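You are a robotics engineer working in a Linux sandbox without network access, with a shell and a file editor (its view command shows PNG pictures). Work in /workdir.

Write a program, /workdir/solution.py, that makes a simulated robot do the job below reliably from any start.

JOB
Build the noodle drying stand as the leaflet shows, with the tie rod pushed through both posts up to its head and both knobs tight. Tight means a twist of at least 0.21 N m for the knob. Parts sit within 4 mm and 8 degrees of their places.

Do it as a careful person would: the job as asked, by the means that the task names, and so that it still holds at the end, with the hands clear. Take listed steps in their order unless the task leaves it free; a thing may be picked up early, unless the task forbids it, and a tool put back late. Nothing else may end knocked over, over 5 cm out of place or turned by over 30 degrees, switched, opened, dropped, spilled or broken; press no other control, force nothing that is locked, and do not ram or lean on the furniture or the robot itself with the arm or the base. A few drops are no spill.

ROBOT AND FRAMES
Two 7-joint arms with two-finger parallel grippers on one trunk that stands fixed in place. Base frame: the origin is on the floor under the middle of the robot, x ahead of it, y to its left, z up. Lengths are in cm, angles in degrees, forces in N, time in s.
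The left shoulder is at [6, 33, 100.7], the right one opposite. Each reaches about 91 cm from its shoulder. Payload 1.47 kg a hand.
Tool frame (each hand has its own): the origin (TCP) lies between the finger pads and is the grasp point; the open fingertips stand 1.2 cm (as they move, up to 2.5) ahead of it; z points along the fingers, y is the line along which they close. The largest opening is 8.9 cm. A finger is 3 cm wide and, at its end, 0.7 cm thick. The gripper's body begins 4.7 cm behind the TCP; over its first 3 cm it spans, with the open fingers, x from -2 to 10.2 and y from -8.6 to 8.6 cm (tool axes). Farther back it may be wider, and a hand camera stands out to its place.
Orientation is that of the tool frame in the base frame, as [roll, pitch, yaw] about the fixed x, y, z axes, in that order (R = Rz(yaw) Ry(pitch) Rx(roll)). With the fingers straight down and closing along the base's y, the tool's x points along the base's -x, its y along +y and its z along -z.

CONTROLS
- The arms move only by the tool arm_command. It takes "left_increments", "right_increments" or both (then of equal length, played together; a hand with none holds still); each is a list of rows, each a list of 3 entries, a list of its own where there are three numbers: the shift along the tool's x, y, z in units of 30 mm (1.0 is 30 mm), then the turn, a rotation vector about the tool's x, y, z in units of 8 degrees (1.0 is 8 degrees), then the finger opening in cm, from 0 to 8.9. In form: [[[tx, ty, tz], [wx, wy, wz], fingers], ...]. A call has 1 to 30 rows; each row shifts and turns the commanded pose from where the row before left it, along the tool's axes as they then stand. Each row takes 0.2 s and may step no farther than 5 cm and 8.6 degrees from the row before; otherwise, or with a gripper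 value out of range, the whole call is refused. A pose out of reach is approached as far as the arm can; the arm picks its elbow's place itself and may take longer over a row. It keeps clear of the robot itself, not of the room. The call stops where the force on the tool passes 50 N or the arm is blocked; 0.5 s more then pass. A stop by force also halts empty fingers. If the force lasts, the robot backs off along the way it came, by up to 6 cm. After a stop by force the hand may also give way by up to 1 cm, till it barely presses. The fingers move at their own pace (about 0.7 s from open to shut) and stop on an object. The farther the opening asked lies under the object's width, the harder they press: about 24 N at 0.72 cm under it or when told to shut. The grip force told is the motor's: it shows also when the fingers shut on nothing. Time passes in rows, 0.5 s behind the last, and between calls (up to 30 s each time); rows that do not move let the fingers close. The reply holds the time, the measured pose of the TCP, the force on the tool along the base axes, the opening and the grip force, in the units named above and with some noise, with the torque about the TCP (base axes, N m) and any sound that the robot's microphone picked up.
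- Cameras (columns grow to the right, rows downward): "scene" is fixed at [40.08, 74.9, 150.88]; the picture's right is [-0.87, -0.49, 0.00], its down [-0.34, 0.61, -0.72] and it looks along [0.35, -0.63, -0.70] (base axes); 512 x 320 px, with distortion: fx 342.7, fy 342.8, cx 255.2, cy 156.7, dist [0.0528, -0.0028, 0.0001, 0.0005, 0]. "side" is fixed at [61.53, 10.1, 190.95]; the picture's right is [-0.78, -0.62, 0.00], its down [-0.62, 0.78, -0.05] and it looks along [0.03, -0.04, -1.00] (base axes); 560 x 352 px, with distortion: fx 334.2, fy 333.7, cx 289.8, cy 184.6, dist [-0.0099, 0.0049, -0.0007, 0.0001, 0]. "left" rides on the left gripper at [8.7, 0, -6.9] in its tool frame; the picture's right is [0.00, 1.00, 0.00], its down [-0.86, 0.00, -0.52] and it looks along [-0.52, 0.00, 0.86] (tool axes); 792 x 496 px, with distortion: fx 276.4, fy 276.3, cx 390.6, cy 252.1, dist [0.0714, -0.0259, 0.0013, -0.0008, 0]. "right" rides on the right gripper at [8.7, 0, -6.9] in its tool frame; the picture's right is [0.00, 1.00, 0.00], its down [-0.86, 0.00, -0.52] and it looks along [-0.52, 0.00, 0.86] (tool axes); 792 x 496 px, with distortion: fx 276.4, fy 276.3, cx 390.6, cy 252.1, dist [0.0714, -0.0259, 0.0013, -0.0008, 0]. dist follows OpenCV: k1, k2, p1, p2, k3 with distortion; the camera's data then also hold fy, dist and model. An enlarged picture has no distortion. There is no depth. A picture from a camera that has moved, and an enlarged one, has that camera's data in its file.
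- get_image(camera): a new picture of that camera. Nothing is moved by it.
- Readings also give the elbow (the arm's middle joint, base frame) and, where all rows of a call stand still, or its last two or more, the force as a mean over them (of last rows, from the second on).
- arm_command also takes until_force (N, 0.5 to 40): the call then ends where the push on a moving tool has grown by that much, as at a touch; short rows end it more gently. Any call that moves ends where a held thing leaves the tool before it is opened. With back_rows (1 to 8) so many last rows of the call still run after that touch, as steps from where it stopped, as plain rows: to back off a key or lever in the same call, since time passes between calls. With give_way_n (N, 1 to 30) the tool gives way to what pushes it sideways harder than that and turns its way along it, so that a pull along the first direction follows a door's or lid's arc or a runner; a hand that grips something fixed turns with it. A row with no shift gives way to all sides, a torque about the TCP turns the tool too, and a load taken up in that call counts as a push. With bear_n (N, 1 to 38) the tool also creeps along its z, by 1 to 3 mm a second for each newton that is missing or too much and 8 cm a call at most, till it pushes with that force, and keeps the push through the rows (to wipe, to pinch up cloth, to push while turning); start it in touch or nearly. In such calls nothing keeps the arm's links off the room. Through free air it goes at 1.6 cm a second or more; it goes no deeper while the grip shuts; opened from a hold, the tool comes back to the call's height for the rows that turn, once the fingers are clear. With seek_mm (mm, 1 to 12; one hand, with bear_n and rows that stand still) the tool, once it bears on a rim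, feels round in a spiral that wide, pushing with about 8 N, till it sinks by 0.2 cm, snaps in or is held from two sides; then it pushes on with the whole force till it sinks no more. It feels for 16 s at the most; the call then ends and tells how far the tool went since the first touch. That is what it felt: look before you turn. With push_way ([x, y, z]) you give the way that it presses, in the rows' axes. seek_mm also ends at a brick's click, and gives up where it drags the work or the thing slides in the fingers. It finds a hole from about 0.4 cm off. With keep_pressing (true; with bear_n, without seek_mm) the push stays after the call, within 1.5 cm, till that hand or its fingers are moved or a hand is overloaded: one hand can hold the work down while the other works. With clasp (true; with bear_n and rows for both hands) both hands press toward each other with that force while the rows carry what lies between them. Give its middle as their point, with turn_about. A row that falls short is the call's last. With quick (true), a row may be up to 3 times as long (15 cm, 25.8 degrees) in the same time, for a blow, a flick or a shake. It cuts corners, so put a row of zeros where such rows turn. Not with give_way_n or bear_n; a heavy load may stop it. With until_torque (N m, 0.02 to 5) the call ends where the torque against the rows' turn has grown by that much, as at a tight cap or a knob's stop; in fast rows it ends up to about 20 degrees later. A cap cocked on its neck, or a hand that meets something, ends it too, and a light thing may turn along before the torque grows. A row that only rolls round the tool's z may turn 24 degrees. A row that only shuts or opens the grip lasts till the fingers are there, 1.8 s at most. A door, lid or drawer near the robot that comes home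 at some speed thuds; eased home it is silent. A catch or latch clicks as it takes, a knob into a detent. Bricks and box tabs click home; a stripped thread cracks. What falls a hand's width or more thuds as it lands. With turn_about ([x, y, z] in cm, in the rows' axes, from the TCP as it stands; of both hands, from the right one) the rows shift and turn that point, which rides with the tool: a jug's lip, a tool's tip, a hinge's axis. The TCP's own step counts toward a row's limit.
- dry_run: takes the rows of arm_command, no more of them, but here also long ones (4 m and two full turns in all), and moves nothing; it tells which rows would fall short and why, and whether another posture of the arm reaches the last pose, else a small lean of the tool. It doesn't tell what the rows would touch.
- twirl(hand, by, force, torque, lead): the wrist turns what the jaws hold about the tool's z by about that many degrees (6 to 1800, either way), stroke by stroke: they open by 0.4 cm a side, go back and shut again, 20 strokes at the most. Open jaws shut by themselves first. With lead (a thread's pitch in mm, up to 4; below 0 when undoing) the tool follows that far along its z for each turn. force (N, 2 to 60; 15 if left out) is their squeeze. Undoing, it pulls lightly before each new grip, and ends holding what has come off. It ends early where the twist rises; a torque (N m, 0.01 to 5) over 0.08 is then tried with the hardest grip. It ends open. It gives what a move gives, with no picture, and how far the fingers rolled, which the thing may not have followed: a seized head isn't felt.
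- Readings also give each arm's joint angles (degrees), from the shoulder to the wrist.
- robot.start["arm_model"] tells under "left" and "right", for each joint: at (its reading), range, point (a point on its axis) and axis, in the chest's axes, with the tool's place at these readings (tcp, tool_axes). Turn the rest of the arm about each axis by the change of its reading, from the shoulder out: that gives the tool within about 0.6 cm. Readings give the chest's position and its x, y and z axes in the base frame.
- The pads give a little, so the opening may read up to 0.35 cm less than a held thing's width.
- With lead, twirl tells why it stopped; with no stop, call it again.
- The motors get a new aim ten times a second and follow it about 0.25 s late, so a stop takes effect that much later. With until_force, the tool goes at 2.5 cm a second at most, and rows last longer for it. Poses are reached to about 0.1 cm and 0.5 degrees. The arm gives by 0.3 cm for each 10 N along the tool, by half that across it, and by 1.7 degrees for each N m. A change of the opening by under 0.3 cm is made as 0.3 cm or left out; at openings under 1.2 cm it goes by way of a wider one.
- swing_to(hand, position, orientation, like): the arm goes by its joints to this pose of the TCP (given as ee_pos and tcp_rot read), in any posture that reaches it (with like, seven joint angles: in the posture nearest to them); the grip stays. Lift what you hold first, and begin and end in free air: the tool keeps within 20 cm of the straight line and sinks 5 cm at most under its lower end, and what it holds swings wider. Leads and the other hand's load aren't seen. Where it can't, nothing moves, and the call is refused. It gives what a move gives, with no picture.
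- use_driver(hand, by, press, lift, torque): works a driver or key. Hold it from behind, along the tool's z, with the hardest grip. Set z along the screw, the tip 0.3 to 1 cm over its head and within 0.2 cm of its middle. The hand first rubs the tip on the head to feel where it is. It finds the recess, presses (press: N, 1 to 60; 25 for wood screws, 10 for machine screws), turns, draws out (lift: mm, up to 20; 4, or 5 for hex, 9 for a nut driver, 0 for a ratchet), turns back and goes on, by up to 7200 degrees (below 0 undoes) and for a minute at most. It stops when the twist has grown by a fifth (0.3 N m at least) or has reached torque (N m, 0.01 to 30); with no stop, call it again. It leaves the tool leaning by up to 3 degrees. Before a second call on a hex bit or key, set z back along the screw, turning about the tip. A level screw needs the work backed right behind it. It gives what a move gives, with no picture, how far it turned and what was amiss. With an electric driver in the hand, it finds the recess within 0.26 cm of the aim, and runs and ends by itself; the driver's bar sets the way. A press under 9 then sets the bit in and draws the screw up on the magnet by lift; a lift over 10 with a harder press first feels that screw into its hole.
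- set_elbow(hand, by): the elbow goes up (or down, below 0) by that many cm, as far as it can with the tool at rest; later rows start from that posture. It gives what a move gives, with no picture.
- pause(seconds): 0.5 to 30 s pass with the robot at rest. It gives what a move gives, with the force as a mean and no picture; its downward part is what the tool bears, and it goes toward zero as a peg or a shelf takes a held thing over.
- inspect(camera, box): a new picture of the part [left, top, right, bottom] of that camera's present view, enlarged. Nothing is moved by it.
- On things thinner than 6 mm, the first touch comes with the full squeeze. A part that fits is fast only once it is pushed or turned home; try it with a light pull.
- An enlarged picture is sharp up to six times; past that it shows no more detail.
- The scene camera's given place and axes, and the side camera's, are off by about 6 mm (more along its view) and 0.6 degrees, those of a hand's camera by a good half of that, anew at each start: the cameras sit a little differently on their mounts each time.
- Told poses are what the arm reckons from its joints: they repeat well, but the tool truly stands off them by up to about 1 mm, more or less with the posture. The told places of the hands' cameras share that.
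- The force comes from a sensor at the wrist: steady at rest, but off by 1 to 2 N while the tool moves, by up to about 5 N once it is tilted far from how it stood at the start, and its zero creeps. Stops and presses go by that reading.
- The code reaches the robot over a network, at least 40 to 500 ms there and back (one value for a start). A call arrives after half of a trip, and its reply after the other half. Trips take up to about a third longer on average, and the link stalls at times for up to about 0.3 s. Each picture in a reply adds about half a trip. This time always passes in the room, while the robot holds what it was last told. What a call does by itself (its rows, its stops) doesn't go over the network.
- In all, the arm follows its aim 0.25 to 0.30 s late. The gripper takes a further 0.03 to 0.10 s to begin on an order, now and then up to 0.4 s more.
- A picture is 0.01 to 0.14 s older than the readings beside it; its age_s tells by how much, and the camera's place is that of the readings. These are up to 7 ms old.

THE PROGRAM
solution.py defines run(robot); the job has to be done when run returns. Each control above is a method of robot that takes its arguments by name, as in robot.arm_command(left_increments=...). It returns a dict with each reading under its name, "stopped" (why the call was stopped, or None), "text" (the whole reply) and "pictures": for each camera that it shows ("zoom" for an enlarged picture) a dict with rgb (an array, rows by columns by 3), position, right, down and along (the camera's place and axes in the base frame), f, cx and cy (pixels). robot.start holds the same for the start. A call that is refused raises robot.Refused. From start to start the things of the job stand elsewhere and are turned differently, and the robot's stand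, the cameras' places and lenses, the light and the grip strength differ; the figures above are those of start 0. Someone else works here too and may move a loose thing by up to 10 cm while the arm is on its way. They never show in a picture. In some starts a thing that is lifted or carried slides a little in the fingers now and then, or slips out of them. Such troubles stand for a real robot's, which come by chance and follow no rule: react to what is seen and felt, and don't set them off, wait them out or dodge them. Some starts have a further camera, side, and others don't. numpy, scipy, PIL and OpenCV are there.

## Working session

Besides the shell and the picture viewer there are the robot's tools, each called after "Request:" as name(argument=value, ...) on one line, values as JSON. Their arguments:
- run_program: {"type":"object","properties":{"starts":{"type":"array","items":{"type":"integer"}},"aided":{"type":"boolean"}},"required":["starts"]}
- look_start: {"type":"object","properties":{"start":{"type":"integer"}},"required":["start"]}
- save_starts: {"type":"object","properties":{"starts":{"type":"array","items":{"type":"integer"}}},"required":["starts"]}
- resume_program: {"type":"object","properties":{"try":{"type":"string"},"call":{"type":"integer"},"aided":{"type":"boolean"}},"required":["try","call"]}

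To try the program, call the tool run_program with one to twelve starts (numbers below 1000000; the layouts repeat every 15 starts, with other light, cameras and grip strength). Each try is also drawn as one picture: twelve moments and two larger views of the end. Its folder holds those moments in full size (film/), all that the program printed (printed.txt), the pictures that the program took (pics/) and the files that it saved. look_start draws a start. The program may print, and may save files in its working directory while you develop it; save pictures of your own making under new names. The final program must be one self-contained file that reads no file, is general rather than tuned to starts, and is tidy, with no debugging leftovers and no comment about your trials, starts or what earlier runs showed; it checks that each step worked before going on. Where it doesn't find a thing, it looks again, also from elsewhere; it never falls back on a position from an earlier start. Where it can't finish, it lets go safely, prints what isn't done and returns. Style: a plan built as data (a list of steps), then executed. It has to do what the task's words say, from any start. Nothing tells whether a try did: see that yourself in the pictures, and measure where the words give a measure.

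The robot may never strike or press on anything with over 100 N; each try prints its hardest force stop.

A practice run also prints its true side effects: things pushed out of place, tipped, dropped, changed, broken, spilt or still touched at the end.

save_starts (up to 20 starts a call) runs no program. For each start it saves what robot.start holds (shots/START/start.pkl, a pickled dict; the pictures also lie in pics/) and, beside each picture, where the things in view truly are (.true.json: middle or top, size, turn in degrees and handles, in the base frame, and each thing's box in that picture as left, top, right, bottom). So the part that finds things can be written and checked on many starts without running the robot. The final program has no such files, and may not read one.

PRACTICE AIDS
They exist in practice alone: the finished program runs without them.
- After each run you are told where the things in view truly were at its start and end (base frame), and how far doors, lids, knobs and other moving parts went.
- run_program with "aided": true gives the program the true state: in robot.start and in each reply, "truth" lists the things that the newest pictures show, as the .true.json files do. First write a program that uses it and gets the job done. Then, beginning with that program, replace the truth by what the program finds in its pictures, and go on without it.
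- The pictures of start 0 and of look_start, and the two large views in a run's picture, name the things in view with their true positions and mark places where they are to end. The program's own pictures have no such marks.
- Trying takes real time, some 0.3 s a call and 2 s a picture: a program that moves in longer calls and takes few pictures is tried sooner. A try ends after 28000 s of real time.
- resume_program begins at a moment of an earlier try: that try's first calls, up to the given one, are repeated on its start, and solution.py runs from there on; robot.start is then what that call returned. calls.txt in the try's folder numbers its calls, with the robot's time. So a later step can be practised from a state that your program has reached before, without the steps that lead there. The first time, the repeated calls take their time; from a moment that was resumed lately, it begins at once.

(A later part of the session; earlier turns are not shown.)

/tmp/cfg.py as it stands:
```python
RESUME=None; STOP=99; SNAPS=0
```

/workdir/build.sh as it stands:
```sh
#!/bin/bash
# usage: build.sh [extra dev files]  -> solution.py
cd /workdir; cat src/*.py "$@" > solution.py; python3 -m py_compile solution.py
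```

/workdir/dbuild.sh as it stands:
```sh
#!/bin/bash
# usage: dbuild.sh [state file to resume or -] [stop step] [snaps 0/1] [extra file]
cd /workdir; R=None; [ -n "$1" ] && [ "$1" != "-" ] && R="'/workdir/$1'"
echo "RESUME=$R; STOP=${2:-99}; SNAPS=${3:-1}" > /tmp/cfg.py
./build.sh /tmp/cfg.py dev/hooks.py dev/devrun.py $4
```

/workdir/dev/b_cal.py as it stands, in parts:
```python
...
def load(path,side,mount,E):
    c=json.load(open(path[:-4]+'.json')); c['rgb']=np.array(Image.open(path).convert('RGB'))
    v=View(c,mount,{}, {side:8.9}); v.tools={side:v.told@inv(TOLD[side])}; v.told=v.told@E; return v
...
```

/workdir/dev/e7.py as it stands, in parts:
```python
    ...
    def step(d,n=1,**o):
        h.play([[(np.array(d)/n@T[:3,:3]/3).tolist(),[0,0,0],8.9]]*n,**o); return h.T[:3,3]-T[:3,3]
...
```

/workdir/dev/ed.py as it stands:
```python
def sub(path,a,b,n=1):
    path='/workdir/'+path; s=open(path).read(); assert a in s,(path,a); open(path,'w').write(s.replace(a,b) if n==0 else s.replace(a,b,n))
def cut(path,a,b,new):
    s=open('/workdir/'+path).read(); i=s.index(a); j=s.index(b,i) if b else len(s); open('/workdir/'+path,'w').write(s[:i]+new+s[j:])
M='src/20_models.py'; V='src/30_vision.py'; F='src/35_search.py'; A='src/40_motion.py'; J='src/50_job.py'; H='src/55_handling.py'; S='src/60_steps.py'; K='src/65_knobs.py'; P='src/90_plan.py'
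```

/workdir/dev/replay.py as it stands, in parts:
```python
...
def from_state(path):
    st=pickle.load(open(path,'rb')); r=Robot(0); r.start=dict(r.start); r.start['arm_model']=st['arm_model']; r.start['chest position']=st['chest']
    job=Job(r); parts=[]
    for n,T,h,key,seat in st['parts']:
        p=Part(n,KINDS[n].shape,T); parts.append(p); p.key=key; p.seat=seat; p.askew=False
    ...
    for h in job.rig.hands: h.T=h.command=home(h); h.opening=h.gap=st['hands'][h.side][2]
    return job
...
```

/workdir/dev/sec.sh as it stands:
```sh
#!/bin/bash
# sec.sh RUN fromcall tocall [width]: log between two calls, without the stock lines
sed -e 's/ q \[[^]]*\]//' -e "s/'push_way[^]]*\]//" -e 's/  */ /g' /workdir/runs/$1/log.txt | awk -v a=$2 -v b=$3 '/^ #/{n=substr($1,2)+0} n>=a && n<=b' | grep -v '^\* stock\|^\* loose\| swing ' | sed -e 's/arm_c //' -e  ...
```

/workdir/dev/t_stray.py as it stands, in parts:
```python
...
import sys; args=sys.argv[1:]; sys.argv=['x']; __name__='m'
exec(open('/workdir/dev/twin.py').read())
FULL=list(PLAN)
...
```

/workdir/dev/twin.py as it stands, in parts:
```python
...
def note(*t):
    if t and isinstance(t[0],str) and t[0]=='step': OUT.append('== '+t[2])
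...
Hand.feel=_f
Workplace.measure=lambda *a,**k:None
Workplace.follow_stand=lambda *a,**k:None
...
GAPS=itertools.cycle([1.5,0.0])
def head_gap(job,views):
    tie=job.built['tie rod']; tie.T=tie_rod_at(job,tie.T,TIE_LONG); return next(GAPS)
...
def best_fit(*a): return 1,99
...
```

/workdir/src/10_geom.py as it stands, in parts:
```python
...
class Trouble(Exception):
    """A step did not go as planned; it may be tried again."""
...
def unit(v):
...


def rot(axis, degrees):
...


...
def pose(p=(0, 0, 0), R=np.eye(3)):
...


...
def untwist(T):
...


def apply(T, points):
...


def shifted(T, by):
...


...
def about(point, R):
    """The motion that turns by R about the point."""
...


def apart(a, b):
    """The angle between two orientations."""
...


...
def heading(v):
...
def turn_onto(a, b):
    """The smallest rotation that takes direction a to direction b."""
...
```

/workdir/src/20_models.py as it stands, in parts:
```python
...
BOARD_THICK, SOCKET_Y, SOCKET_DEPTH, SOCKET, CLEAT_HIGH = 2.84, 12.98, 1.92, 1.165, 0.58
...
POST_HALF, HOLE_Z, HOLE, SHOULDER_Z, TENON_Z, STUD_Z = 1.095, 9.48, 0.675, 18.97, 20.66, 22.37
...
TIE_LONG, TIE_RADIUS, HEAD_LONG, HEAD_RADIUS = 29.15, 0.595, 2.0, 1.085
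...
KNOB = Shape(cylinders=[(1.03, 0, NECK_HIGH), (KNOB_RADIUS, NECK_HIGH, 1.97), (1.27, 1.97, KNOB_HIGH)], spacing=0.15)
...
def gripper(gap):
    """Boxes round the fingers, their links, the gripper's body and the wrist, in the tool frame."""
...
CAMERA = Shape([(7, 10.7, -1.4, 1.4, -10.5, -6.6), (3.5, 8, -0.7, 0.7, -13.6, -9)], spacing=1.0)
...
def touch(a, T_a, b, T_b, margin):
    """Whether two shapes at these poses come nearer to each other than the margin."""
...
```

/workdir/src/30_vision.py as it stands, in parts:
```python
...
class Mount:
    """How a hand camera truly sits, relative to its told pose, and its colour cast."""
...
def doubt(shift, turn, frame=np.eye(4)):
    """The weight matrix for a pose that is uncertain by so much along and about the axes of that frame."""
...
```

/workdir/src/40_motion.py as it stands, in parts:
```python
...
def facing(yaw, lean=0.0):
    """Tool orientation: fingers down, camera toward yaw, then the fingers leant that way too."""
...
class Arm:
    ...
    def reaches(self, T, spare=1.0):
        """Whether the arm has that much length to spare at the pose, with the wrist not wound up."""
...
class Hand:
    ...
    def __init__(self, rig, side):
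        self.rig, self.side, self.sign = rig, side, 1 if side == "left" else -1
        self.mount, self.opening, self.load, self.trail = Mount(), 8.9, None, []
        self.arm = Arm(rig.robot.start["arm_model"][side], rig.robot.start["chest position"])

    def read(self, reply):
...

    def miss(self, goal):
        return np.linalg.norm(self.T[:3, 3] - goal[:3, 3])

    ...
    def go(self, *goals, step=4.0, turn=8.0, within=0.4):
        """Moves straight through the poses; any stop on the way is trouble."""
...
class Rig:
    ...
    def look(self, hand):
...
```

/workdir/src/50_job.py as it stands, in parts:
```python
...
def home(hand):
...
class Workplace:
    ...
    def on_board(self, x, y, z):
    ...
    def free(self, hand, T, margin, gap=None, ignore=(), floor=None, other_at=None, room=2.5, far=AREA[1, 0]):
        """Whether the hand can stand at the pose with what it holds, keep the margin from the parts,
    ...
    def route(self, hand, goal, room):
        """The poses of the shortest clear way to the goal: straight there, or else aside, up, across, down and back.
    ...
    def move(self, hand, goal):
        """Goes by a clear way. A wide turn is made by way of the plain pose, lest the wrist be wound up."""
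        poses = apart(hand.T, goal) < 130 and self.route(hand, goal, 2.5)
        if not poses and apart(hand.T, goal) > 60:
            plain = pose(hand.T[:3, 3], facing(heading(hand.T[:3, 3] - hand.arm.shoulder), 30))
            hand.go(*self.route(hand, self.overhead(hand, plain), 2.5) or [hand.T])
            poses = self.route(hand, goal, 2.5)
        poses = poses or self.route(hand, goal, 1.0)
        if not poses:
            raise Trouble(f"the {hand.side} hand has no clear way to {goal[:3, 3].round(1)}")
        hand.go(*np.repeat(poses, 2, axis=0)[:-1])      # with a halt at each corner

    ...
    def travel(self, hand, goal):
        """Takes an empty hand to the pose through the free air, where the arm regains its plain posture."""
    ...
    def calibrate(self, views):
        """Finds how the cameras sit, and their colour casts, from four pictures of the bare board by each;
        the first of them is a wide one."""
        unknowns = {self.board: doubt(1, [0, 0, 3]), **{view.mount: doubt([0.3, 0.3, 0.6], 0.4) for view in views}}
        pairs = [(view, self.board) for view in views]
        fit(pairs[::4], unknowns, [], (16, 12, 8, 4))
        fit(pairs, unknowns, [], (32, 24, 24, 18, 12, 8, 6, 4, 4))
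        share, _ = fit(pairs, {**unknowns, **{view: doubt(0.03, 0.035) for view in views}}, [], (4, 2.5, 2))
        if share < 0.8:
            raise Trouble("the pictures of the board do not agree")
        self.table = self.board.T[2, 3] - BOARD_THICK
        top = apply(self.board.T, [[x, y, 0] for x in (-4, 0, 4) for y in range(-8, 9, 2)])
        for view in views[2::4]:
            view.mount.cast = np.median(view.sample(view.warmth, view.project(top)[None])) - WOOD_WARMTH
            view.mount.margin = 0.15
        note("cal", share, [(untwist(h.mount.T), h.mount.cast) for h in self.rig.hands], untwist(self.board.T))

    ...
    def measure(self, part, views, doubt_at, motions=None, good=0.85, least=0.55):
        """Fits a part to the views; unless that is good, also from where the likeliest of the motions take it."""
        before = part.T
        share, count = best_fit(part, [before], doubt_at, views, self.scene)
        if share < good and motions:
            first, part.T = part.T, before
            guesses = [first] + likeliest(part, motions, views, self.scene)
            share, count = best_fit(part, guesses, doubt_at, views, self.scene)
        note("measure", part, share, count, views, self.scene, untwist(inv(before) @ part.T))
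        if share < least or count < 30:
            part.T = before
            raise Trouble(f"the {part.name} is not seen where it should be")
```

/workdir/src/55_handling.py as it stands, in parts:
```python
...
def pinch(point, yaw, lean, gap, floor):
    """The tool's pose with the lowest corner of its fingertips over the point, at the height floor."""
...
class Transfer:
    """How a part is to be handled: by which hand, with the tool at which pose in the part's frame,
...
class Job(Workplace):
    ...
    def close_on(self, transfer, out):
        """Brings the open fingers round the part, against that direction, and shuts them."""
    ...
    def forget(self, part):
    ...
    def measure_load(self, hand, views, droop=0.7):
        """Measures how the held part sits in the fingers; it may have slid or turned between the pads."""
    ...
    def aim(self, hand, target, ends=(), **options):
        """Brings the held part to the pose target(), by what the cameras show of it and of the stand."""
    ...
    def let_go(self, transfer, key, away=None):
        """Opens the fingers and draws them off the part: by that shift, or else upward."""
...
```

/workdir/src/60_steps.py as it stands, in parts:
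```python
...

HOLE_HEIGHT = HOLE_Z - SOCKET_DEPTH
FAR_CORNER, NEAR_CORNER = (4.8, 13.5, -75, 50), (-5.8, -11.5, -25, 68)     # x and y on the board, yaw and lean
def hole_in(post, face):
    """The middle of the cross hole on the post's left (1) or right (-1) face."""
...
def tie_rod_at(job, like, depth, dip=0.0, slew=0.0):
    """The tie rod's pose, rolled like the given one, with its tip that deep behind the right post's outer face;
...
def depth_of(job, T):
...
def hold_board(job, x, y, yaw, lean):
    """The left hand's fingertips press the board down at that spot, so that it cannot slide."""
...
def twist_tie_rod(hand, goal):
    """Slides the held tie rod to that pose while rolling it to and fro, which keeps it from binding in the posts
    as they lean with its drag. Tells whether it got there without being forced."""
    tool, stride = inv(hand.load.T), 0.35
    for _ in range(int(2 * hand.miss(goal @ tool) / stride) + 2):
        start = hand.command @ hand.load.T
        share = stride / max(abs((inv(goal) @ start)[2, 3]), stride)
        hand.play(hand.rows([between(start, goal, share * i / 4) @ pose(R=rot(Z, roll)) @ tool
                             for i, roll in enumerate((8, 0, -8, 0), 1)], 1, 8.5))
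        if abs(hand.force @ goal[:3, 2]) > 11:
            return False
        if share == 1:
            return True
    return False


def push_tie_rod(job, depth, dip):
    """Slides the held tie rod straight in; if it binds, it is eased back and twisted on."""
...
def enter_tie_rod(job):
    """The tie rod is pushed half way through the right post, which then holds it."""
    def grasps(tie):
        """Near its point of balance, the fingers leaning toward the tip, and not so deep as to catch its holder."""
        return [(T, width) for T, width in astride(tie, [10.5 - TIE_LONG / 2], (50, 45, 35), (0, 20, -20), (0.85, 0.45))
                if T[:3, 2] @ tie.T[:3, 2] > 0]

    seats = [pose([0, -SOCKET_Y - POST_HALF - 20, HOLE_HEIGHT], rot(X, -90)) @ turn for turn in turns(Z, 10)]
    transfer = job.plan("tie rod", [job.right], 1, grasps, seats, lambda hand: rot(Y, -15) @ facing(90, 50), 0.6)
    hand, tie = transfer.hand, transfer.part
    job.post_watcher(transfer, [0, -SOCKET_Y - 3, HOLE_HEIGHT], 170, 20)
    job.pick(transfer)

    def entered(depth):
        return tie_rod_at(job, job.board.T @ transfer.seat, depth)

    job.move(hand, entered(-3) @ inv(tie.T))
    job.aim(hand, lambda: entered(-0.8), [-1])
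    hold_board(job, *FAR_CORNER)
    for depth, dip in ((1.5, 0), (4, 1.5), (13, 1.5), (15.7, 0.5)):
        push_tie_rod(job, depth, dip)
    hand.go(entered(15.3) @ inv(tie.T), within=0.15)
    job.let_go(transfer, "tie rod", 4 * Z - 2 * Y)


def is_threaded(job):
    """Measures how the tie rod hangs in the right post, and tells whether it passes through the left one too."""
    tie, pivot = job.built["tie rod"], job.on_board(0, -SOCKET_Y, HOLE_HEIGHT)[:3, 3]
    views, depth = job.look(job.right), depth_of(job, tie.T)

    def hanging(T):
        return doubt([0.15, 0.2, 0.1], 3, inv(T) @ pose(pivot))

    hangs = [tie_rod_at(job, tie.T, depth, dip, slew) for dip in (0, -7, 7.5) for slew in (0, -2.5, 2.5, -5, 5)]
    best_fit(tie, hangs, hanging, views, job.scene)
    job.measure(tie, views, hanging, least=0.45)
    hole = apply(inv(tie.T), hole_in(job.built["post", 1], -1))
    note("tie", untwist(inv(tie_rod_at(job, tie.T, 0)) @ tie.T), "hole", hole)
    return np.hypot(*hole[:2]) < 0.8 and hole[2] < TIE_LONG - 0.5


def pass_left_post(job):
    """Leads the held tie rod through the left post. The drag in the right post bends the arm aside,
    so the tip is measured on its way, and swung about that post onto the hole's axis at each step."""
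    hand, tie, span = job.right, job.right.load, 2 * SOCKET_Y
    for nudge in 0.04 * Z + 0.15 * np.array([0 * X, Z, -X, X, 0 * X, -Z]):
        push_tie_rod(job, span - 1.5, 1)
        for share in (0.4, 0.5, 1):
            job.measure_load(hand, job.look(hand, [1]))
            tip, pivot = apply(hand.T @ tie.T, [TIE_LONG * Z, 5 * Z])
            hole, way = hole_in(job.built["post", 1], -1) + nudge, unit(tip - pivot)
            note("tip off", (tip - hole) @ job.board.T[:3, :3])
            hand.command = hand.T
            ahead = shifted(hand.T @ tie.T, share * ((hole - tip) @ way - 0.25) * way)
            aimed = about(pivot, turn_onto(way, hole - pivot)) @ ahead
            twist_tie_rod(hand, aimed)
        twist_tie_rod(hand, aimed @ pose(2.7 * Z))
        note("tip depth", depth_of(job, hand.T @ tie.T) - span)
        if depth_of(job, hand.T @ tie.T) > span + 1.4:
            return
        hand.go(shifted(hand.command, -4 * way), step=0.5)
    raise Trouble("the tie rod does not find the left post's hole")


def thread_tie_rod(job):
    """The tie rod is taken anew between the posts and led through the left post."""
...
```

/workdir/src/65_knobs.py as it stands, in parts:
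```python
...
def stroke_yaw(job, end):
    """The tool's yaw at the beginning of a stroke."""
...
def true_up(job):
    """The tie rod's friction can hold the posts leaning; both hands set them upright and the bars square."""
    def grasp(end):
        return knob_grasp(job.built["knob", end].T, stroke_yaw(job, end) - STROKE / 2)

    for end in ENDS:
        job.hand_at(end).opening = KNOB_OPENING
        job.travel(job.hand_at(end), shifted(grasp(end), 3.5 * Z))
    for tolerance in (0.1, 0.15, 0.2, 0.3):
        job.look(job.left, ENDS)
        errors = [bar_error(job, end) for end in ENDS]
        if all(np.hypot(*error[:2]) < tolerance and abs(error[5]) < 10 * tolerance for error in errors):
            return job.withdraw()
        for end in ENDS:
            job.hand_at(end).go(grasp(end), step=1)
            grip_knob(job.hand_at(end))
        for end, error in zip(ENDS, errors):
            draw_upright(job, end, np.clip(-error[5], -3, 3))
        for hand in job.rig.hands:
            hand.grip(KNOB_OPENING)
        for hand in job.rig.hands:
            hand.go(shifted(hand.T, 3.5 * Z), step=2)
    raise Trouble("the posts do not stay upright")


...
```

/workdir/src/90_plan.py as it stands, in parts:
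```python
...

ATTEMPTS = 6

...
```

View /tmp/a.png

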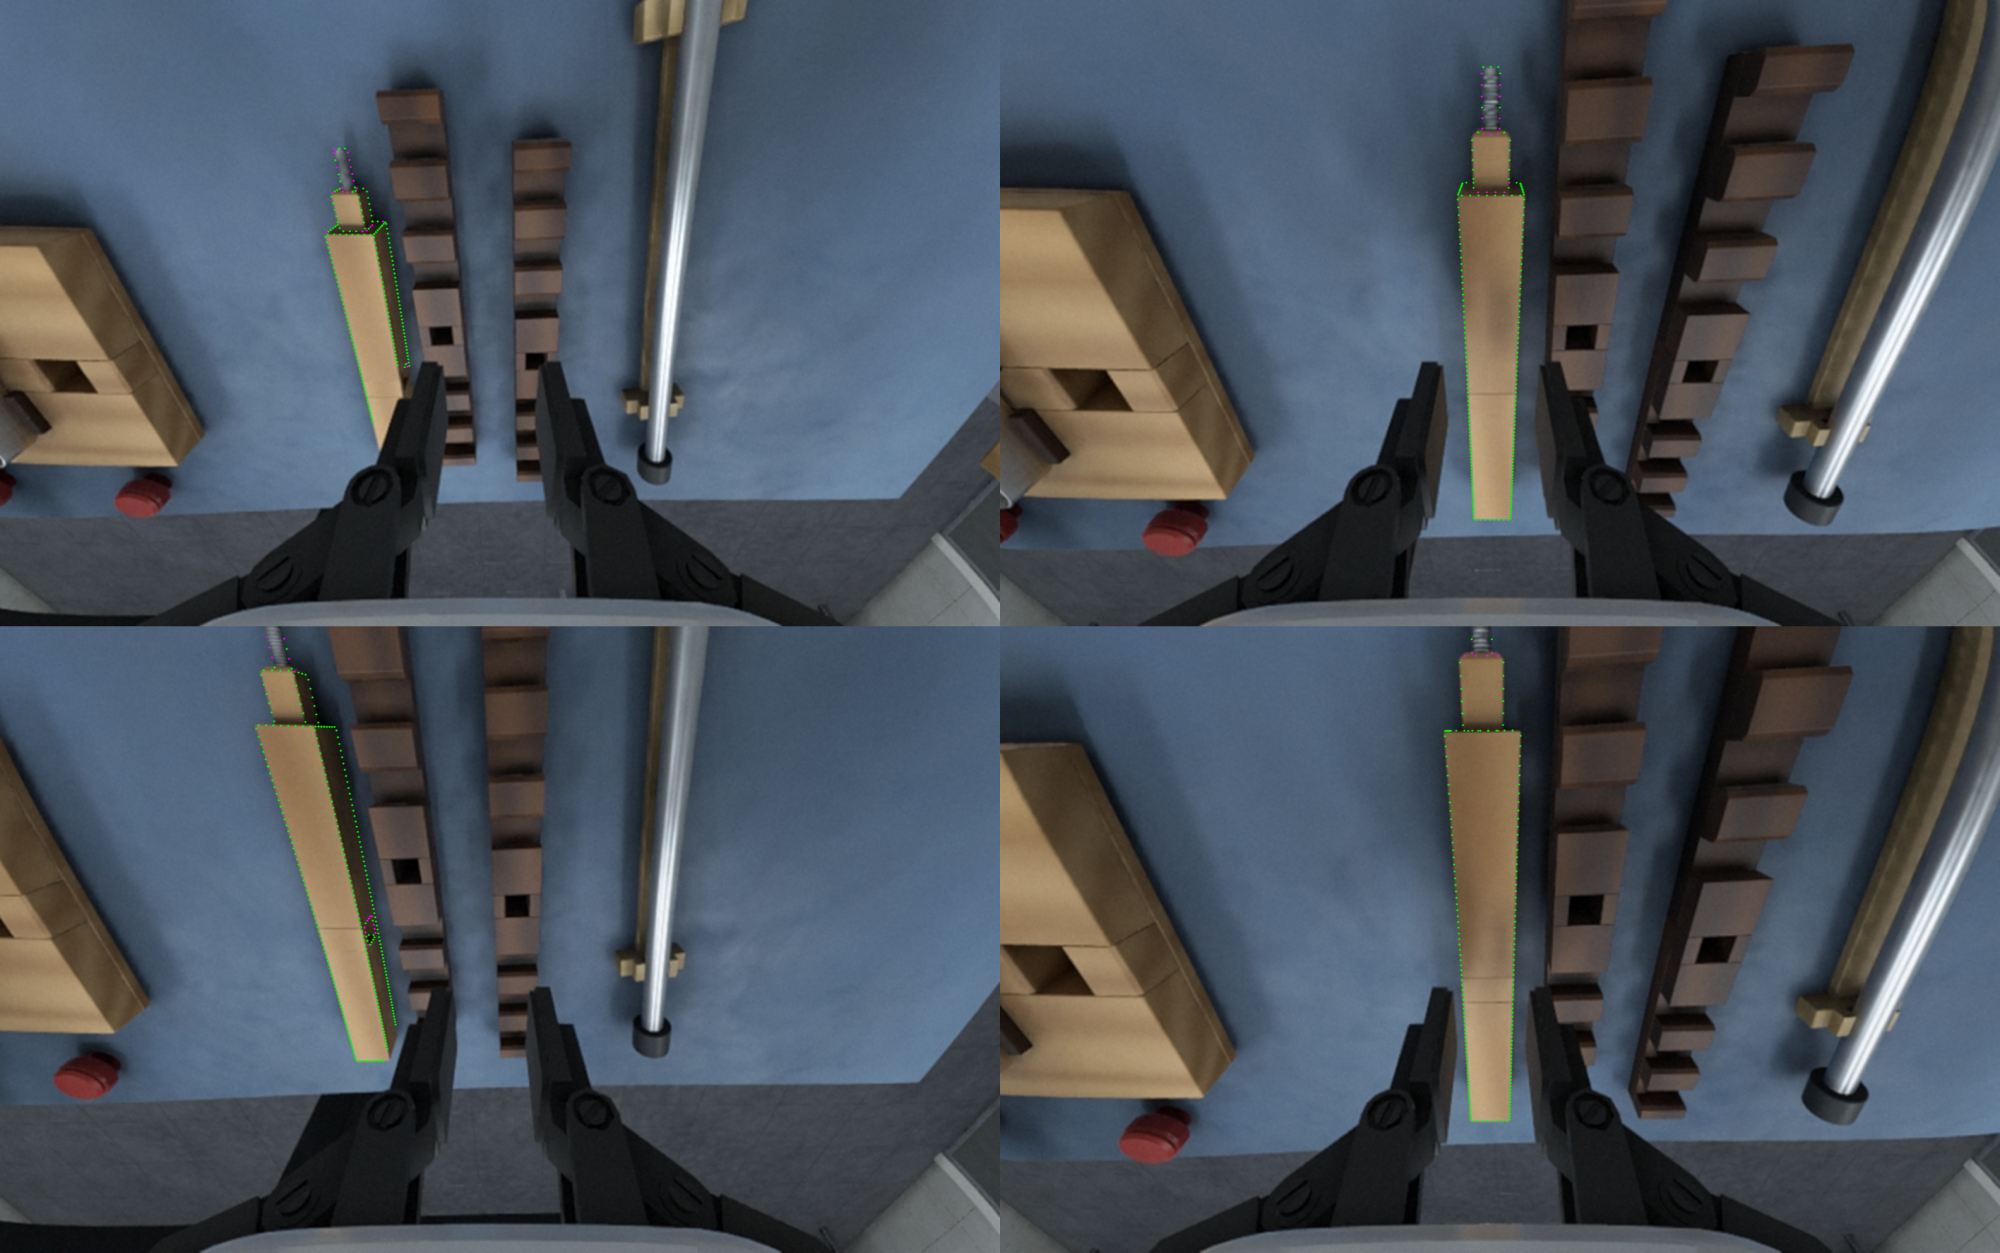

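```bash
cd /workdir && cat > /tmp/r1.py <<'EOF'
import sys; sys.argv=['x']
exec(open('/workdir/dev/replay.py').read())
job=from_state('/workdir/runs/047_start171/state_451.pkl')
d=pickle.load(open('/workdir/runs/047_start171/dbg_456_knob.pkl','rb'))
T=d['views'][-1]['tools']['right']; print(T[:3,3],T[:3,2],T[:3,0], d['views'][-1]['tools']['left'][:3,3])
h=job.right; h.T=h.command=pose([55.87,-7.72,81.38],T[:3,:3]); h.gap=3; h.opening=0
k=[p for p in job.loose if p.name=='knob'][0]; k.T=d['scene'][d['part']][1]; job.forget(k); k.T=inv(h.T)@shifted(k.T,4*Z); k.hand=h; h.load=k
goal=pose([69.3,-12,103.3],facing(stroke_yaw(job,-1),20))
print(apart(h.T,goal))
for m in(0,0.1,0.2,0.3,0.5,1): print(m,job.free(h,h.T,m),job.free(h,goal,m))
def why(T,m):
    out=[]
    for nm,s,here in(('grip',gripper(3.0),T),('cam',CAMERA,T),('load',KNOB,T@k.T)):
        for p in job.stand+job.loose:
            if touch(s,here,p.shape,p.T,m): out.append((nm,p.key or p.name))
    return out,h.arm.reaches(T)
for way in (Y,-Y,X,-X,Z):
    print(way,[why(shifted(h.T,s*way),min(0.2+s/6,0.4)) for s in(1.5,3,6,12)])
for s in (6,12):
    print(s,[why(shifted(h.T,s*Y+z*Z),0.4)[0] for z in range(0,28,2)])
for room in(2.5,1.0):
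    r=job.route(h,goal,room); print(r and [t[:3,3] for t in r])
EOF
python3 /tmp/r1.py
```

```text
[55.9 -7.7 81.3] [ 0.3  0.2 -0.9] [0.8 0.4 0.3] [ 42.1  38.  110. ]
45.45965777210814
0 True True
0.1 True True
0.2 True True
0.3 True True
0.5 True True
1 False True
[0. 1. 0.] [([('grip', ('bar', -1))], np.True_), ([], np.True_), ([], np.True_), ([], np.True_)]
[-0. -1. -0.] [([('cam', ('bar', -1))], np.True_), ([('cam', ('bar', -1))], np.True_), ([('cam', ('bar', -1))], np.True_), ([], np.True_)]
[1. 0. 0.] [([('grip', ('bar', -1))], np.True_), ([('grip', ('bar', -1)), ('cam', ('bar', -1))], np.True_), ([('grip', ('bar', -1)), ('cam', ('bar', -1))], np.True_), ([('grip', 'pan'), ('grip', ('post', -1)), ('grip', 'tie rod'), ('grip', ('bar', -1)), ('load', 'pan')], np.True_)]
[-1. -0. -0.] [([], np.True_), ([], np.True_), ([], np.True_), ([], np.True_)]
[0. 0. 1.] [([('grip', ('bar', -1))], np.True_), ([('grip', ('bar', -1))], np.True_), ([('grip', ('bar', -1))], np.True_), ([('grip', ('bar', -1))], np.True_)]
6 [[], [], [], [], [], [], [], [], [], [], [], [], [], []]
12 [[], [], [], [], [], [], [], [], [], [], [], [], [], []]
None
None
```

```bash
cd /workdir && python3 - <<'EOF'
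import sys; sys.path.insert(0,'dev')
from ed import *
sub(J,"poses = poses or self.route(hand, goal, 1.0)","poses = poses or self.route(hand, goal, 1.0) or self.route(hand, goal, 0.5)")
sub(J,"        if share < 0.8:\n            raise Trouble(\"the pictures of the board","        if share < 0.84:\n            raise Trouble(\"the pictures of the board")
sub(J,'''        """Fits a part to the views; unless that is good, also from where the likeliest of the motions take it."""''',
'''        """Fits a part to the views; unless that is good, also from where the likeliest of the motions take it.
        Returns the share of its edges that match."""''')
sub(J,'''            raise Trouble(f"the {part.name} is not seen where it should be")
''','''            raise Trouble(f"the {part.name} is not seen where it should be")
        return share
''')
sub(A,"self.mount, self.opening, self.load, self.trail = Mount(), 8.9, None, []","self.mount, self.opening, self.load, self.trail, self.zero = Mount(), 8.9, None, [], np.zeros(3)")
sub(A,'''    def miss(self, goal):''','''    def tare(self):
        """Notes the force that is read while nothing is touched."""
        self.zero = self.force

    def push(self):
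        return self.force - self.zero

    def miss(self, goal):''')
sub(S,"        if abs(hand.force @ goal[:3, 2]) > 11:","        if np.linalg.norm(hand.push()) > 11:")
sub(S,'''    job.aim(hand, lambda: entered(-0.8), [-1])
''','''    job.aim(hand, lambda: entered(-0.8), [-1])
    hand.tare()
''')
cut(S,'def is_threaded(job):','def head_gap(','''def is_threaded(job):
    """Measures how the tie rod hangs in the right post, and tells whether it passes through the left one too."""
    tie, pivot = job.built["tie rod"], job.on_board(0, -SOCKET_Y, HOLE_HEIGHT)[:3, 3]
    views, depth = job.look(job.right), depth_of(job, tie.T)

    def hanging(T):
        return doubt([0.15, 0.2, 0.1], 3, inv(T) @ pose(pivot))

    hangs = [tie_rod_at(job, tie.T, depth, dip, slew)
             for dip in (0, -7, 7.3, 8.1) for slew in sorted(range(-5, 6), key=abs)]
    best_fit(tie, hangs, hanging, views, job.scene)
    share = job.measure(tie, views, hanging, least=0.45)
    hole = apply(inv(tie.T), hole_in(job.built["post", 1], -1))
    note("tie", untwist(inv(tie_rod_at(job, tie.T, 0)) @ tie.T), "hole", hole)
    return share > 0.7 and np.hypot(*hole[:2]) < 0.8 and hole[2] < TIE_LONG - 0.5


def line_up_tie_rod(job):
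    """Sets the held tie rod level, draws it back if its tip is near the left post, and points it at that post."""
    hand, tie = job.right, job.right.load
    held, pivot = hand.T @ tie.T, job.on_board(0, -SOCKET_Y, HOLE_HEIGHT)[:3, 3]
    level = about(pivot, turn_onto(held[:3, 2], held[:3, 2] * [1, 1, 0])) @ held
    depth, clear = depth_of(job, level), SPAN - 3.5
    if depth > clear:
        hand.go(level @ inv(tie.T), step=0.5, turn=2)
        if not twist_tie_rod(hand, level @ pose((clear - depth) * Z)):
            raise Trouble("the tie rod does not slide back")
    hand.go(tie_rod_at(job, level, min(depth, clear), 1) @ inv(tie.T), step=0.5, turn=2)


def pass_left_post(job):
    """Leads the held tie rod through the left post. The drag in the right post bends the arm aside,
    so the tip is measured on its way, and swung about that post onto the hole's axis at each step."""
    hand, tie = job.right, job.right.load
    for nudge in 0.04 * Z + 0.15 * np.array([0 * X, -X, Z, X, 0 * X, -Z]):
        line_up_tie_rod(job)
        push_tie_rod(job, SPAN - 1.5, 1)
        for share in (0.4, 0.5, 1):
            job.measure_load(hand, job.look(hand, [1]))
            tip, pivot = apply(hand.T @ tie.T, [TIE_LONG * Z, 5 * Z])
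            hole, way = hole_in(job.built["post", 1], -1) + nudge, unit(tip - pivot)
            note("tip off", (tip - hole) @ job.board.T[:3, :3])
            hand.command = hand.T
            ahead = shifted(hand.T @ tie.T, share * ((hole - tip) @ way - 0.25) * way)
            aimed = about(pivot, turn_onto(way, hole - pivot)) @ ahead
            twist_tie_rod(hand, aimed)
        twist_tie_rod(hand, aimed @ pose(2.7 * Z))
        beside = np.linalg.norm(np.cross(hand.push(), way)) > 3.5
        note("tip depth", depth_of(job, hand.T @ tie.T) - SPAN, hand.push())
        if depth_of(job, hand.T @ tie.T) > SPAN + 1.4 and not beside:
            return
    raise Trouble("the tie rod does not find the left post's hole")


def thread_tie_rod(job):
    """The tie rod is taken anew between the posts and led through the left post."""
    hand, tie = job.right, job.built["tie rod"]
    if job.left.miss(home(job.left)) < 1:
        hold_board(job, *FAR_CORNER)
    way, point = tie.T[:3, 2], apply(tie.T, (TIE_LONG - max(7.8, depth_of(job, tie.T) - 18)) * Z)
    T = about(point, rot(way, -58)) @ pinch(point, heading(way), 12, 1.2, point[2] - 1.2)
    transfer = Transfer(hand, tie, inv(tie.T) @ T, None, 2 * TIE_RADIUS, 0.8)
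    hand.opening = transfer.opening
    back = unit(-T[:3, 2] + way * (way @ T[:3, 2]))
    job.travel(hand, shifted(T, 6 * back))
    if not is_threaded(job):
        hand.tare()
        job.close_on(transfer, back)
        pass_left_post(job)
        hand.go(shifted(hand.command, -0.3 * job.board.T[:3, 1]), within=0.15)
        job.let_go(transfer, "tie rod", 6 * back)
        if not is_threaded(job):
            raise Trouble("the tie rod has missed the left post")
    job.left.go(shifted(job.left.T, 3 * Z))


''')
sub(S,"HOLE_HEIGHT = HOLE_Z - SOCKET_DEPTH","HOLE_HEIGHT, SPAN = HOLE_Z - SOCKET_DEPTH, 2 * SOCKET_Y")
sub(P,"ATTEMPTS = 6","ATTEMPTS = 8")
sub(K,"(0.1, 0.15, 0.2, 0.3)","(0.1, 0.15, 0.2, 0.33)")
sub('dev/twin.py',"Workplace.measure=lambda *a,**k:None","Workplace.measure=lambda *a,**k:1")
EOF
python3 /tmp/r1.py | tail -2; python3 dev/twin.py "[9]"; ls runs/047_start174/state*; grep -n "#17[3-6] \|#22[2-4] " runs/047_start174/log.txt | cut -c1-330
```

```text
None
None
9 done 37s

runs/047_start174/state_026.pkl
runs/047_start174/state_051.pkl
runs/047_start174/state_077.pkl
runs/047_start174/state_102.pkl
runs/047_start174/state_132.pkl
runs/047_start174/state_191.pkl
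runs/047_start174/state_239.pkl
runs/047_start174/state_298.pkl
runs/047_start174/state_342.pkl
runs/047_start174/state_370.pkl
runs/047_start174/state_399.pkl
runs/047_start174/state_428.pkl
runs/047_start174/state_457.pkl
runs/047_start174/state_530.pkl
runs/047_start174/state_562.pkl
runs/047_start174/state_643.pkl
runs/047_start174/state_665.pkl
runs/047_start174/state_675.pkl
runs/047_start174/state_698.pkl
runs/047_start174/state_720.pkl
runs/047_start174/state_742.pkl
runs/047_start174/state_764.pkl
runs/047_start174/state_786.pkl
runs/047_start174/state_808.pkl
215:  #173 351s arm_c r [ 65.32   7.85 108.08] f [ 2.4 -2.1  0.7] tq [0.14 0.26 0.32] gap 2.8 q [ 62  22 -31  96 -54  18  -6] 5  
216:  #174 354s swing r [ 41.97 -38.01 110.04] f [ 1.2 -0.2  0.3] tq [0.02 0.18 0.02] gap 2.8 q [ -5 -38  -3 135   0  63  -8]   
217:  #175 356s arm_c l [76.93 14.39 79.63] f [0.5 0.1 0.1] tq [-0.08  0.04 -0.05] gap 0.0 q [ -13   61   27   71   38   44 -104] 12 {'until_force': 8} ["stopped in row 4 (left hand): the force on the tool changed by as much as was asked; the commanded pose now lies on the row's line, as far along as the tool got"]
218:  #176 360s arm_c l [ 74.85  15.14 107.97] f [ 0.   0.1 -0.4] tq [-0.08  0.   -0.01] gap 0.0 q [-16  38  28  66  35  64 -82] 16  
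287:  #222 452s swing r [ 41.99 -37.98 109.97] f [ 1.3 -0.2 -0.1] tq [0.03 0.17 0.02] gap 2.0 q [ -5 -38  -3 135   1  63  -8]   
288:  #223 453s arm_c l [76.77 13.47 79.63] f [0.8 0.1 0. ] tq [-0.08  0.08 -0.1 ] gap 0.0 q [ -12   61   27   71   40   44 -104] 12 {'until_force': 8} ["stopped in row 3 (left hand): the force on the tool changed by as much as was asked; the commanded pose now lies on the row's line, as far along as the tool got"]
289:  #224 457s arm_c l [ 74.81  14.11 108.03] f [ 0.5  0.2 -0.3] tq [-0.06  0.05 -0.07] gap 0.0 q [-14  38  27  65  35  64 -82] 16  
```

```bash
cd /workdir && sed -i 's/for room in(2.5,1.0)/for room in(2.5,1.0,0.5)/' /tmp/r1.py && python3 /tmp/r1.py | tail -1; ./dbuild.sh runs/047_start174/state_191.pkl 1 0; sed -n 190,193p runs/047_start174/calls.txt | cut -c1-150
```

```text
[array([55.9, -1.7, 81.4]), array([55.9, -1.7, 93.4]), array([ 69.3, -12. , 103.3]), array([ 69.3, -12. , 103.3]), array([ 69.3, -12. , 103.3])]
190 384.3 s get_image
191 387.1 s swing_to
192 398.9 s arm_command
193 402.2 s swing_to
```

Request:
resume_program(try="047_start174", call=191, aided=true)

```text
start 174: the program ran to its end; ended at 497 s after 65 calls; force stops 0; side effects: none; picture: runs/048_start174/film.png
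truly, at the start (base frame, cm): base board middle [70.9, 0.6, 75.7], turned -95.0 degrees; post middle [74.4, -21.3, 75.1], turned -86.0 degrees; notched bar middle [70.0, -32.6, 75.0], turned -91.0 degrees; post middle [69.4, -27.5, 75.1], turned -90.0 degrees; notched bar middle [72.8, -40.4, 75.0], turned -88.0 degrees; tie rod middle [70.4, -47.9, 75.8], turned -102.0 degrees; drying rod middle [75.2, 46.5, 75.8], turned -101.0 degrees; drying rod middle [74.4, 42.5, 75.8], turned -101.0 degrees; drying rod middle [73.6, 38.4, 75.8], turned -101.0 degrees; drying rod middle [72.8, 34.2, 75.8], turned -101.0 degrees; drying rod middle [72.1, 30.1, 75.8], turned -101.0 degrees; drying rod middle [71.2, 25.9, 75.8], turned -101.0 degrees; flour pan middle [87.5, 2.6, 75.1], turned -91.0 degrees; knob middle [58.1, 12.1, 75.1], turned -92.0 degrees; knob middle [55.8, -3.1, 75.1], turned -90.0 degrees
truly, at the end (base frame, cm): base board middle [70.9, 0.6, 75.7], turned -95.0 degrees; post middle [72.0, 13.5, 86.1], turned -95.0 degrees; notched bar middle [70.0, -32.6, 75.0], turned -91.0 degrees; post middle [69.8, -12.0, 86.1], turned -95.0 degrees; notched bar middle [72.8, -40.4, 75.0], turned -88.0 degrees; tie rod middle [70.7, -1.0, 84.4], turned -6.0 degrees; drying rod middle [75.2, 46.5, 75.8], turned -101.0 degrees; drying rod middle [74.4, 42.5, 75.8], turned -101.0 degrees; drying rod middle [73.6, 38.4, 75.8], turned -101.0 degrees; drying rod middle [72.8, 34.2, 75.8], turned -101.0 degrees; drying rod middle [72.1, 30.1, 75.8], turned -101.0 degrees; drying rod middle [71.2, 25.9, 75.8], turned -101.0 degrees; flour pan middle [70.9, 0.6, 78.0], turned -95.0 degrees; knob middle [58.1, 12.1, 75.1], turned -92.0 degrees; knob middle [55.8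, -3.1, 75.1], turned -90.0 degrees; rod holder middle [73.2, 36.3, 74.9], turned -101.0 degrees
end at call 256 t 497 cpu 13
```

```bash
cd /workdir && dev/sec.sh 048_start174 198 260 120 | grep -v '^\* board\|post on'; cp -r src bak/src_ctx13a; ./dbuild.sh - 99 0; df -h /workdir | tail -1
```

```text
 #198 404s r [63.42 5.05 88.41] f [2.7 -1.9 1.1] tq [0.11 0.3 0.33] gap 2.8 5 
* tie rod 0.90 288 [-0. 0. 0.02 0. 0.01 0.] | est-true [0.06 0.11 0.03] tie rod yaw -9.0 tilt 82
* tie [-0.44 0.1 27.89 1.05 8.65 0.] hole [-3.66 0.4 26.97]
 #201 411s r [68.89 4.46 84.35] f [1.8 -2.4 0.1] tq [0.18 0.16 0.31] gap 2.8 2 
 #202 412s r [71.05 4.46 83.04] f [1.8 -1.3 0.3] tq [0.09 0.19 0.17] gap 2.8 6 {'until_force': 5} 
 #203 414s r [71.05 4.46 82.96] f [2.4 -1.6 0.2] tq [0.08 0.19 0.25] gap 1.16 1 
 #204 416s r [71.08 4.48 85.05] f [2.2 -4. -1.1] tq [0.19 0.24 0.32] gap 1.16 5 
 #205 418s r [70.98 4.17 85.13] f [2.6 -2.4 0.1] tq [0.09 0.29 0.29] gap 1.16 4 
 #206 419s r [70.94 3.86 85.09] f [2.5 -1.8 -0.4] tq [0.15 0.28 0.24] gap 1.16 4 
 #207 420s r [70.91 3.5 85.15] f [2.3 -0.6 0.7] tq [0.05 0.26 0.26] gap 1.16 4 
 #208 422s r [70.79 3.26 85.14] f [2.7 1. 0.3] tq [-0.01 0.18 0.3] gap 1.16 4 
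 #209 423s r [70.81 2.94 85.15] f [2.6 2.3 0.7] tq [0.09 0.22 0.31] gap 1.16 4 
 #210 425s r [70.75 2.62 85.11] f [2.9 3.2 0.1] tq [0.2 0.21 0.3] gap 1.16 4 
 #211 426s r [70.73 2.25 85.16] f [2.7 3.2 -0.9] tq [0.32 0.21 0.29] gap 1.16 4 
 #212 428s r [70.67 1.94 85.24] f [2.9 3.3 -0.2] tq [0.28 0.27 0.28] gap 1.16 4 
 #213 430s r [70.6 1.73 85.24] f [3.6 3.8 -1.] tq [0.42 0.23 0.47] gap 1.2 4 
 #214 432s r [70.61 1.48 85.23] f [3.5 4.3 -1.9] tq [0.48 0.23 0.38] gap 1.2 4 
 #215 433s r [70.48 1.17 85.26] f [3.5 4.5 -1.1] tq [0.44 0.2 0.38] gap 1.2 4 
 #216 435s r [70.48 0.92 85.22] f [3.1 5.4 0.2] tq [0.34 0.19 0.41] gap 1.2 4 
 #217 437s r [70.38 0.64 85.24] f [4. 5.9 -0.4] tq [0.44 0.25 0.42] gap 1.2 4 
 #218 438s r [70.34 0.3 85.35] f [3.5 6.1 -0.2] tq [0.37 0.2 0.37] gap 1.2 4 
 #219 440s r [70.24 0.14 85.22] f [5.3 7.5 -0.4] tq [0.46 0.17 0.62] gap 1.16 4 
 #220 442s r [70.27 -0.21 85.27] f [4.2 8.2 -1.5] tq [0.57 0.11 0.49] gap 1.16 4 
 #221 443s r [70.21 -0.43 85.26] f [4.2 8.7 -0.3] tq [0.55 0.16 0.53] gap 1.16 4 
 #222 445s r [70.18 -0.78 85.33] f [3.2 8.4 -0.7] tq [0.57 0.18 0.41] gap 1.16 4 
 #223 446s r [69.45 -0.83 85.22] f [3.3 8.4 -0.1] tq [0.55 0.21 0.38] gap 1.16 3 
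 #224 448s r [69.82 0.17 84.69] f [2.5 -2.6 0.7] tq [0.02 0.28 0.28] gap 1.16 7 {'until_force': 8} 
* post 0.97 90 [0.01 0.05 -0. -0.28 0.42 0.17] | est-true [0.05 0.06 0.07] post yaw -97.0 tilt 0
* tie rod 0.87 143 [-0.37 -0.03 0.24 0.15 0.72 -0.01] | est-true [0.07 0.03 0.18] tie rod yaw -7.0 tilt 88
* tip off [0.44 -2.36 -0.99]
 #227 451s r [69.75 0.47 84.88] f [2.4 -5.9 -1.2] tq [0.22 0.23 0.34] gap 1.16 4 
 #228 453s r [69.57 0.77 85.06] f [1.9 -6.2 -0.7] tq [0.16 0.29 0.24] gap 1.16 4 
 #229 455s r [69.57 0.95 85.08] f [3.4 -5.6 -2.1] tq [0.33 0.3 0.39] gap 1.2 4 
* post 0.93 114 [-0. 0.04 -0. -0.18 0.36 -0.35] | est-true [0.03 0.04 0.08] post yaw -97.0 tilt 0
* tie rod 0.88 136 [-0.63 0.4 -0.13 1.37 2.04 0.01] | est-true [0.09 0.12 0.23] tie rod yaw -8.0 tilt 89
* tip off [0.37 -1.68 -0.44]
 #232 459s r [69.5 1.17 85.18] f [2.7 -6.9 -2.4] tq [0.39 0.32 0.34] gap 1.2 4 
 #233 460s r [69.5 1.48 85.28] f [2.3 -7.1 -1.6] tq [0.31 0.3 0.35] gap 1.2 4 
 #234 462s r [69.43 1.67 85.34] f [2.7 -5.7 -1.4] tq [0.25 0.33 0.31] gap 1.2 4 
* post 0.92 152 [0.01 0.03 -0.01 -0.1 0.18 -0.81] | est-true [-0.01 0.03 0.06] post yaw -97.0 tilt 0
* tie rod 0.90 139 [0.11 0.01 -0.09 0.05 -0.13 0.] | est-true [0.08 -0.02 0.1] tie rod yaw -6.0 tilt 90
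* tip off [0.02 -1. -0.01]
 #237 465s r [69.47 1.91 85.24] f [2.5 -6.2 -1.6] tq [0.26 0.29 0.31] gap 1.2 4 
 #238 467s r [69.43 2.33 85.3] f [1.7 -5.8 -0.6] tq [0.14 0.33 0.16] gap 1.2 4 
 #239 469s r [69.51 2.48 85.36] f [2. -5.7 -1.6] tq [0.26 0.27 0.3] gap 1.2 4 
 #240 470s r [69.63 2.74 85.35] f [2. -6.8 -1.1] tq [0.23 0.34 0.26] gap 1.2 4 
 #241 472s r [69.53 3.07 85.45] f [1.5 -6.5 -1.] tq [0.14 0.3 0.16] gap 1.2 4 
 #242 474s r [69.65 3.32 85.42] f [2.2 -7.8 -0.5] tq [0.09 0.33 0.31] gap 1.2 4 
 #243 475s r [69.66 3.76 85.43] f [2.2 -6.7 -1.] tq [0.03 0.33 0.3] gap 1.2 4 
 #244 477s r [69.6 4.3 85.47] f [2.3 -5.8 -1.8] tq [0.15 0.35 0.25] gap 1.16 4 
 #245 479s r [69.67 4.51 85.44] f [2. -5.9 -0.2] tq [-0.05 0.32 0.25] gap 1.16 4 
 #246 481s r [69.76 4.86 85.4] f [2.7 -7.1 0.5] tq [-0.07 0.29 0.37] gap 1.16 4 
 #247 483s r [69.78 5.1 85.31] f [3.1 -6.5 -0.5] tq [0.11 0.32 0.37] gap 1.16 4 
* tip depth 2.51 [0.4 -4.6 -1.6]
 #248 484s r [69.68 5.05 85.42] f [2.5 -5. -0.4] tq [0.19 0.3 0.37] gap 1.16 1 
 #249 486s r [69.89 4.61 85.33] f [2.2 -1.6 -1.1] tq [0.26 0.27 0.34] gap 1.2 1 
 #250 487s r [69.7 4.91 85.35] f [2.6 -3.3 1.6] tq [0.09 0.28 0.37] gap 1.2 1 
 #251 488s r [69.62 4.91 85.27] f [2.8 -2.2 1.] tq [0.14 0.33 0.35] gap 2.8 1 
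 #252 490s r [64.52 4.97 88.44] f [2.9 -2.2 0.6] tq [0.14 0.29 0.34] gap 2.8 4 
* tie rod 0.88 244 [-0.01 0.01 0. 0.03 0.04 0.02] | est-true [0. 0.21 -0.03] tie rod yaw -6.0 tilt 90
* tie [-0.11 0.22 28.28 0.42 0.34 -0.] hole [-0.05 -0.02 26.88]
 #255 496s l [76.77 14.44 80.96] f [0.4 -0.3 0.] tq [0. 0.04 -0.05] gap 0.0 1 
 #256 497s l [76.85 14.41 82.42] f [0.6 0.2 -0.1] tq [-0.05 0.07 -0.07] gap 0.0 1 
===== tie rod up to its head from call 256 t 497
/dev/vda        252G   22G   60G  27% /
```

```bash
cd /workdir && python3 - <<'EOF'
import sys; sys.path.insert(0,'dev')
from ed import *
sub(S,'''        if not twist_tie_rod(hand, level @ pose((clear - depth) * Z)):
            raise Trouble("the tie rod does not slide back")
''','''        for goal in (level @ pose(min(SPAN - 1 - depth, 0) * Z), tie_rod_at(job, level, clear, -1)):
            if not twist_tie_rod(hand, goal):
                raise Trouble("the tie rod does not slide back")
''')
EOF
./dbuild.sh - 99 0; awk 'length>120{print FILENAME": "FNR}' src/*.py
```

```text
(no output)
```

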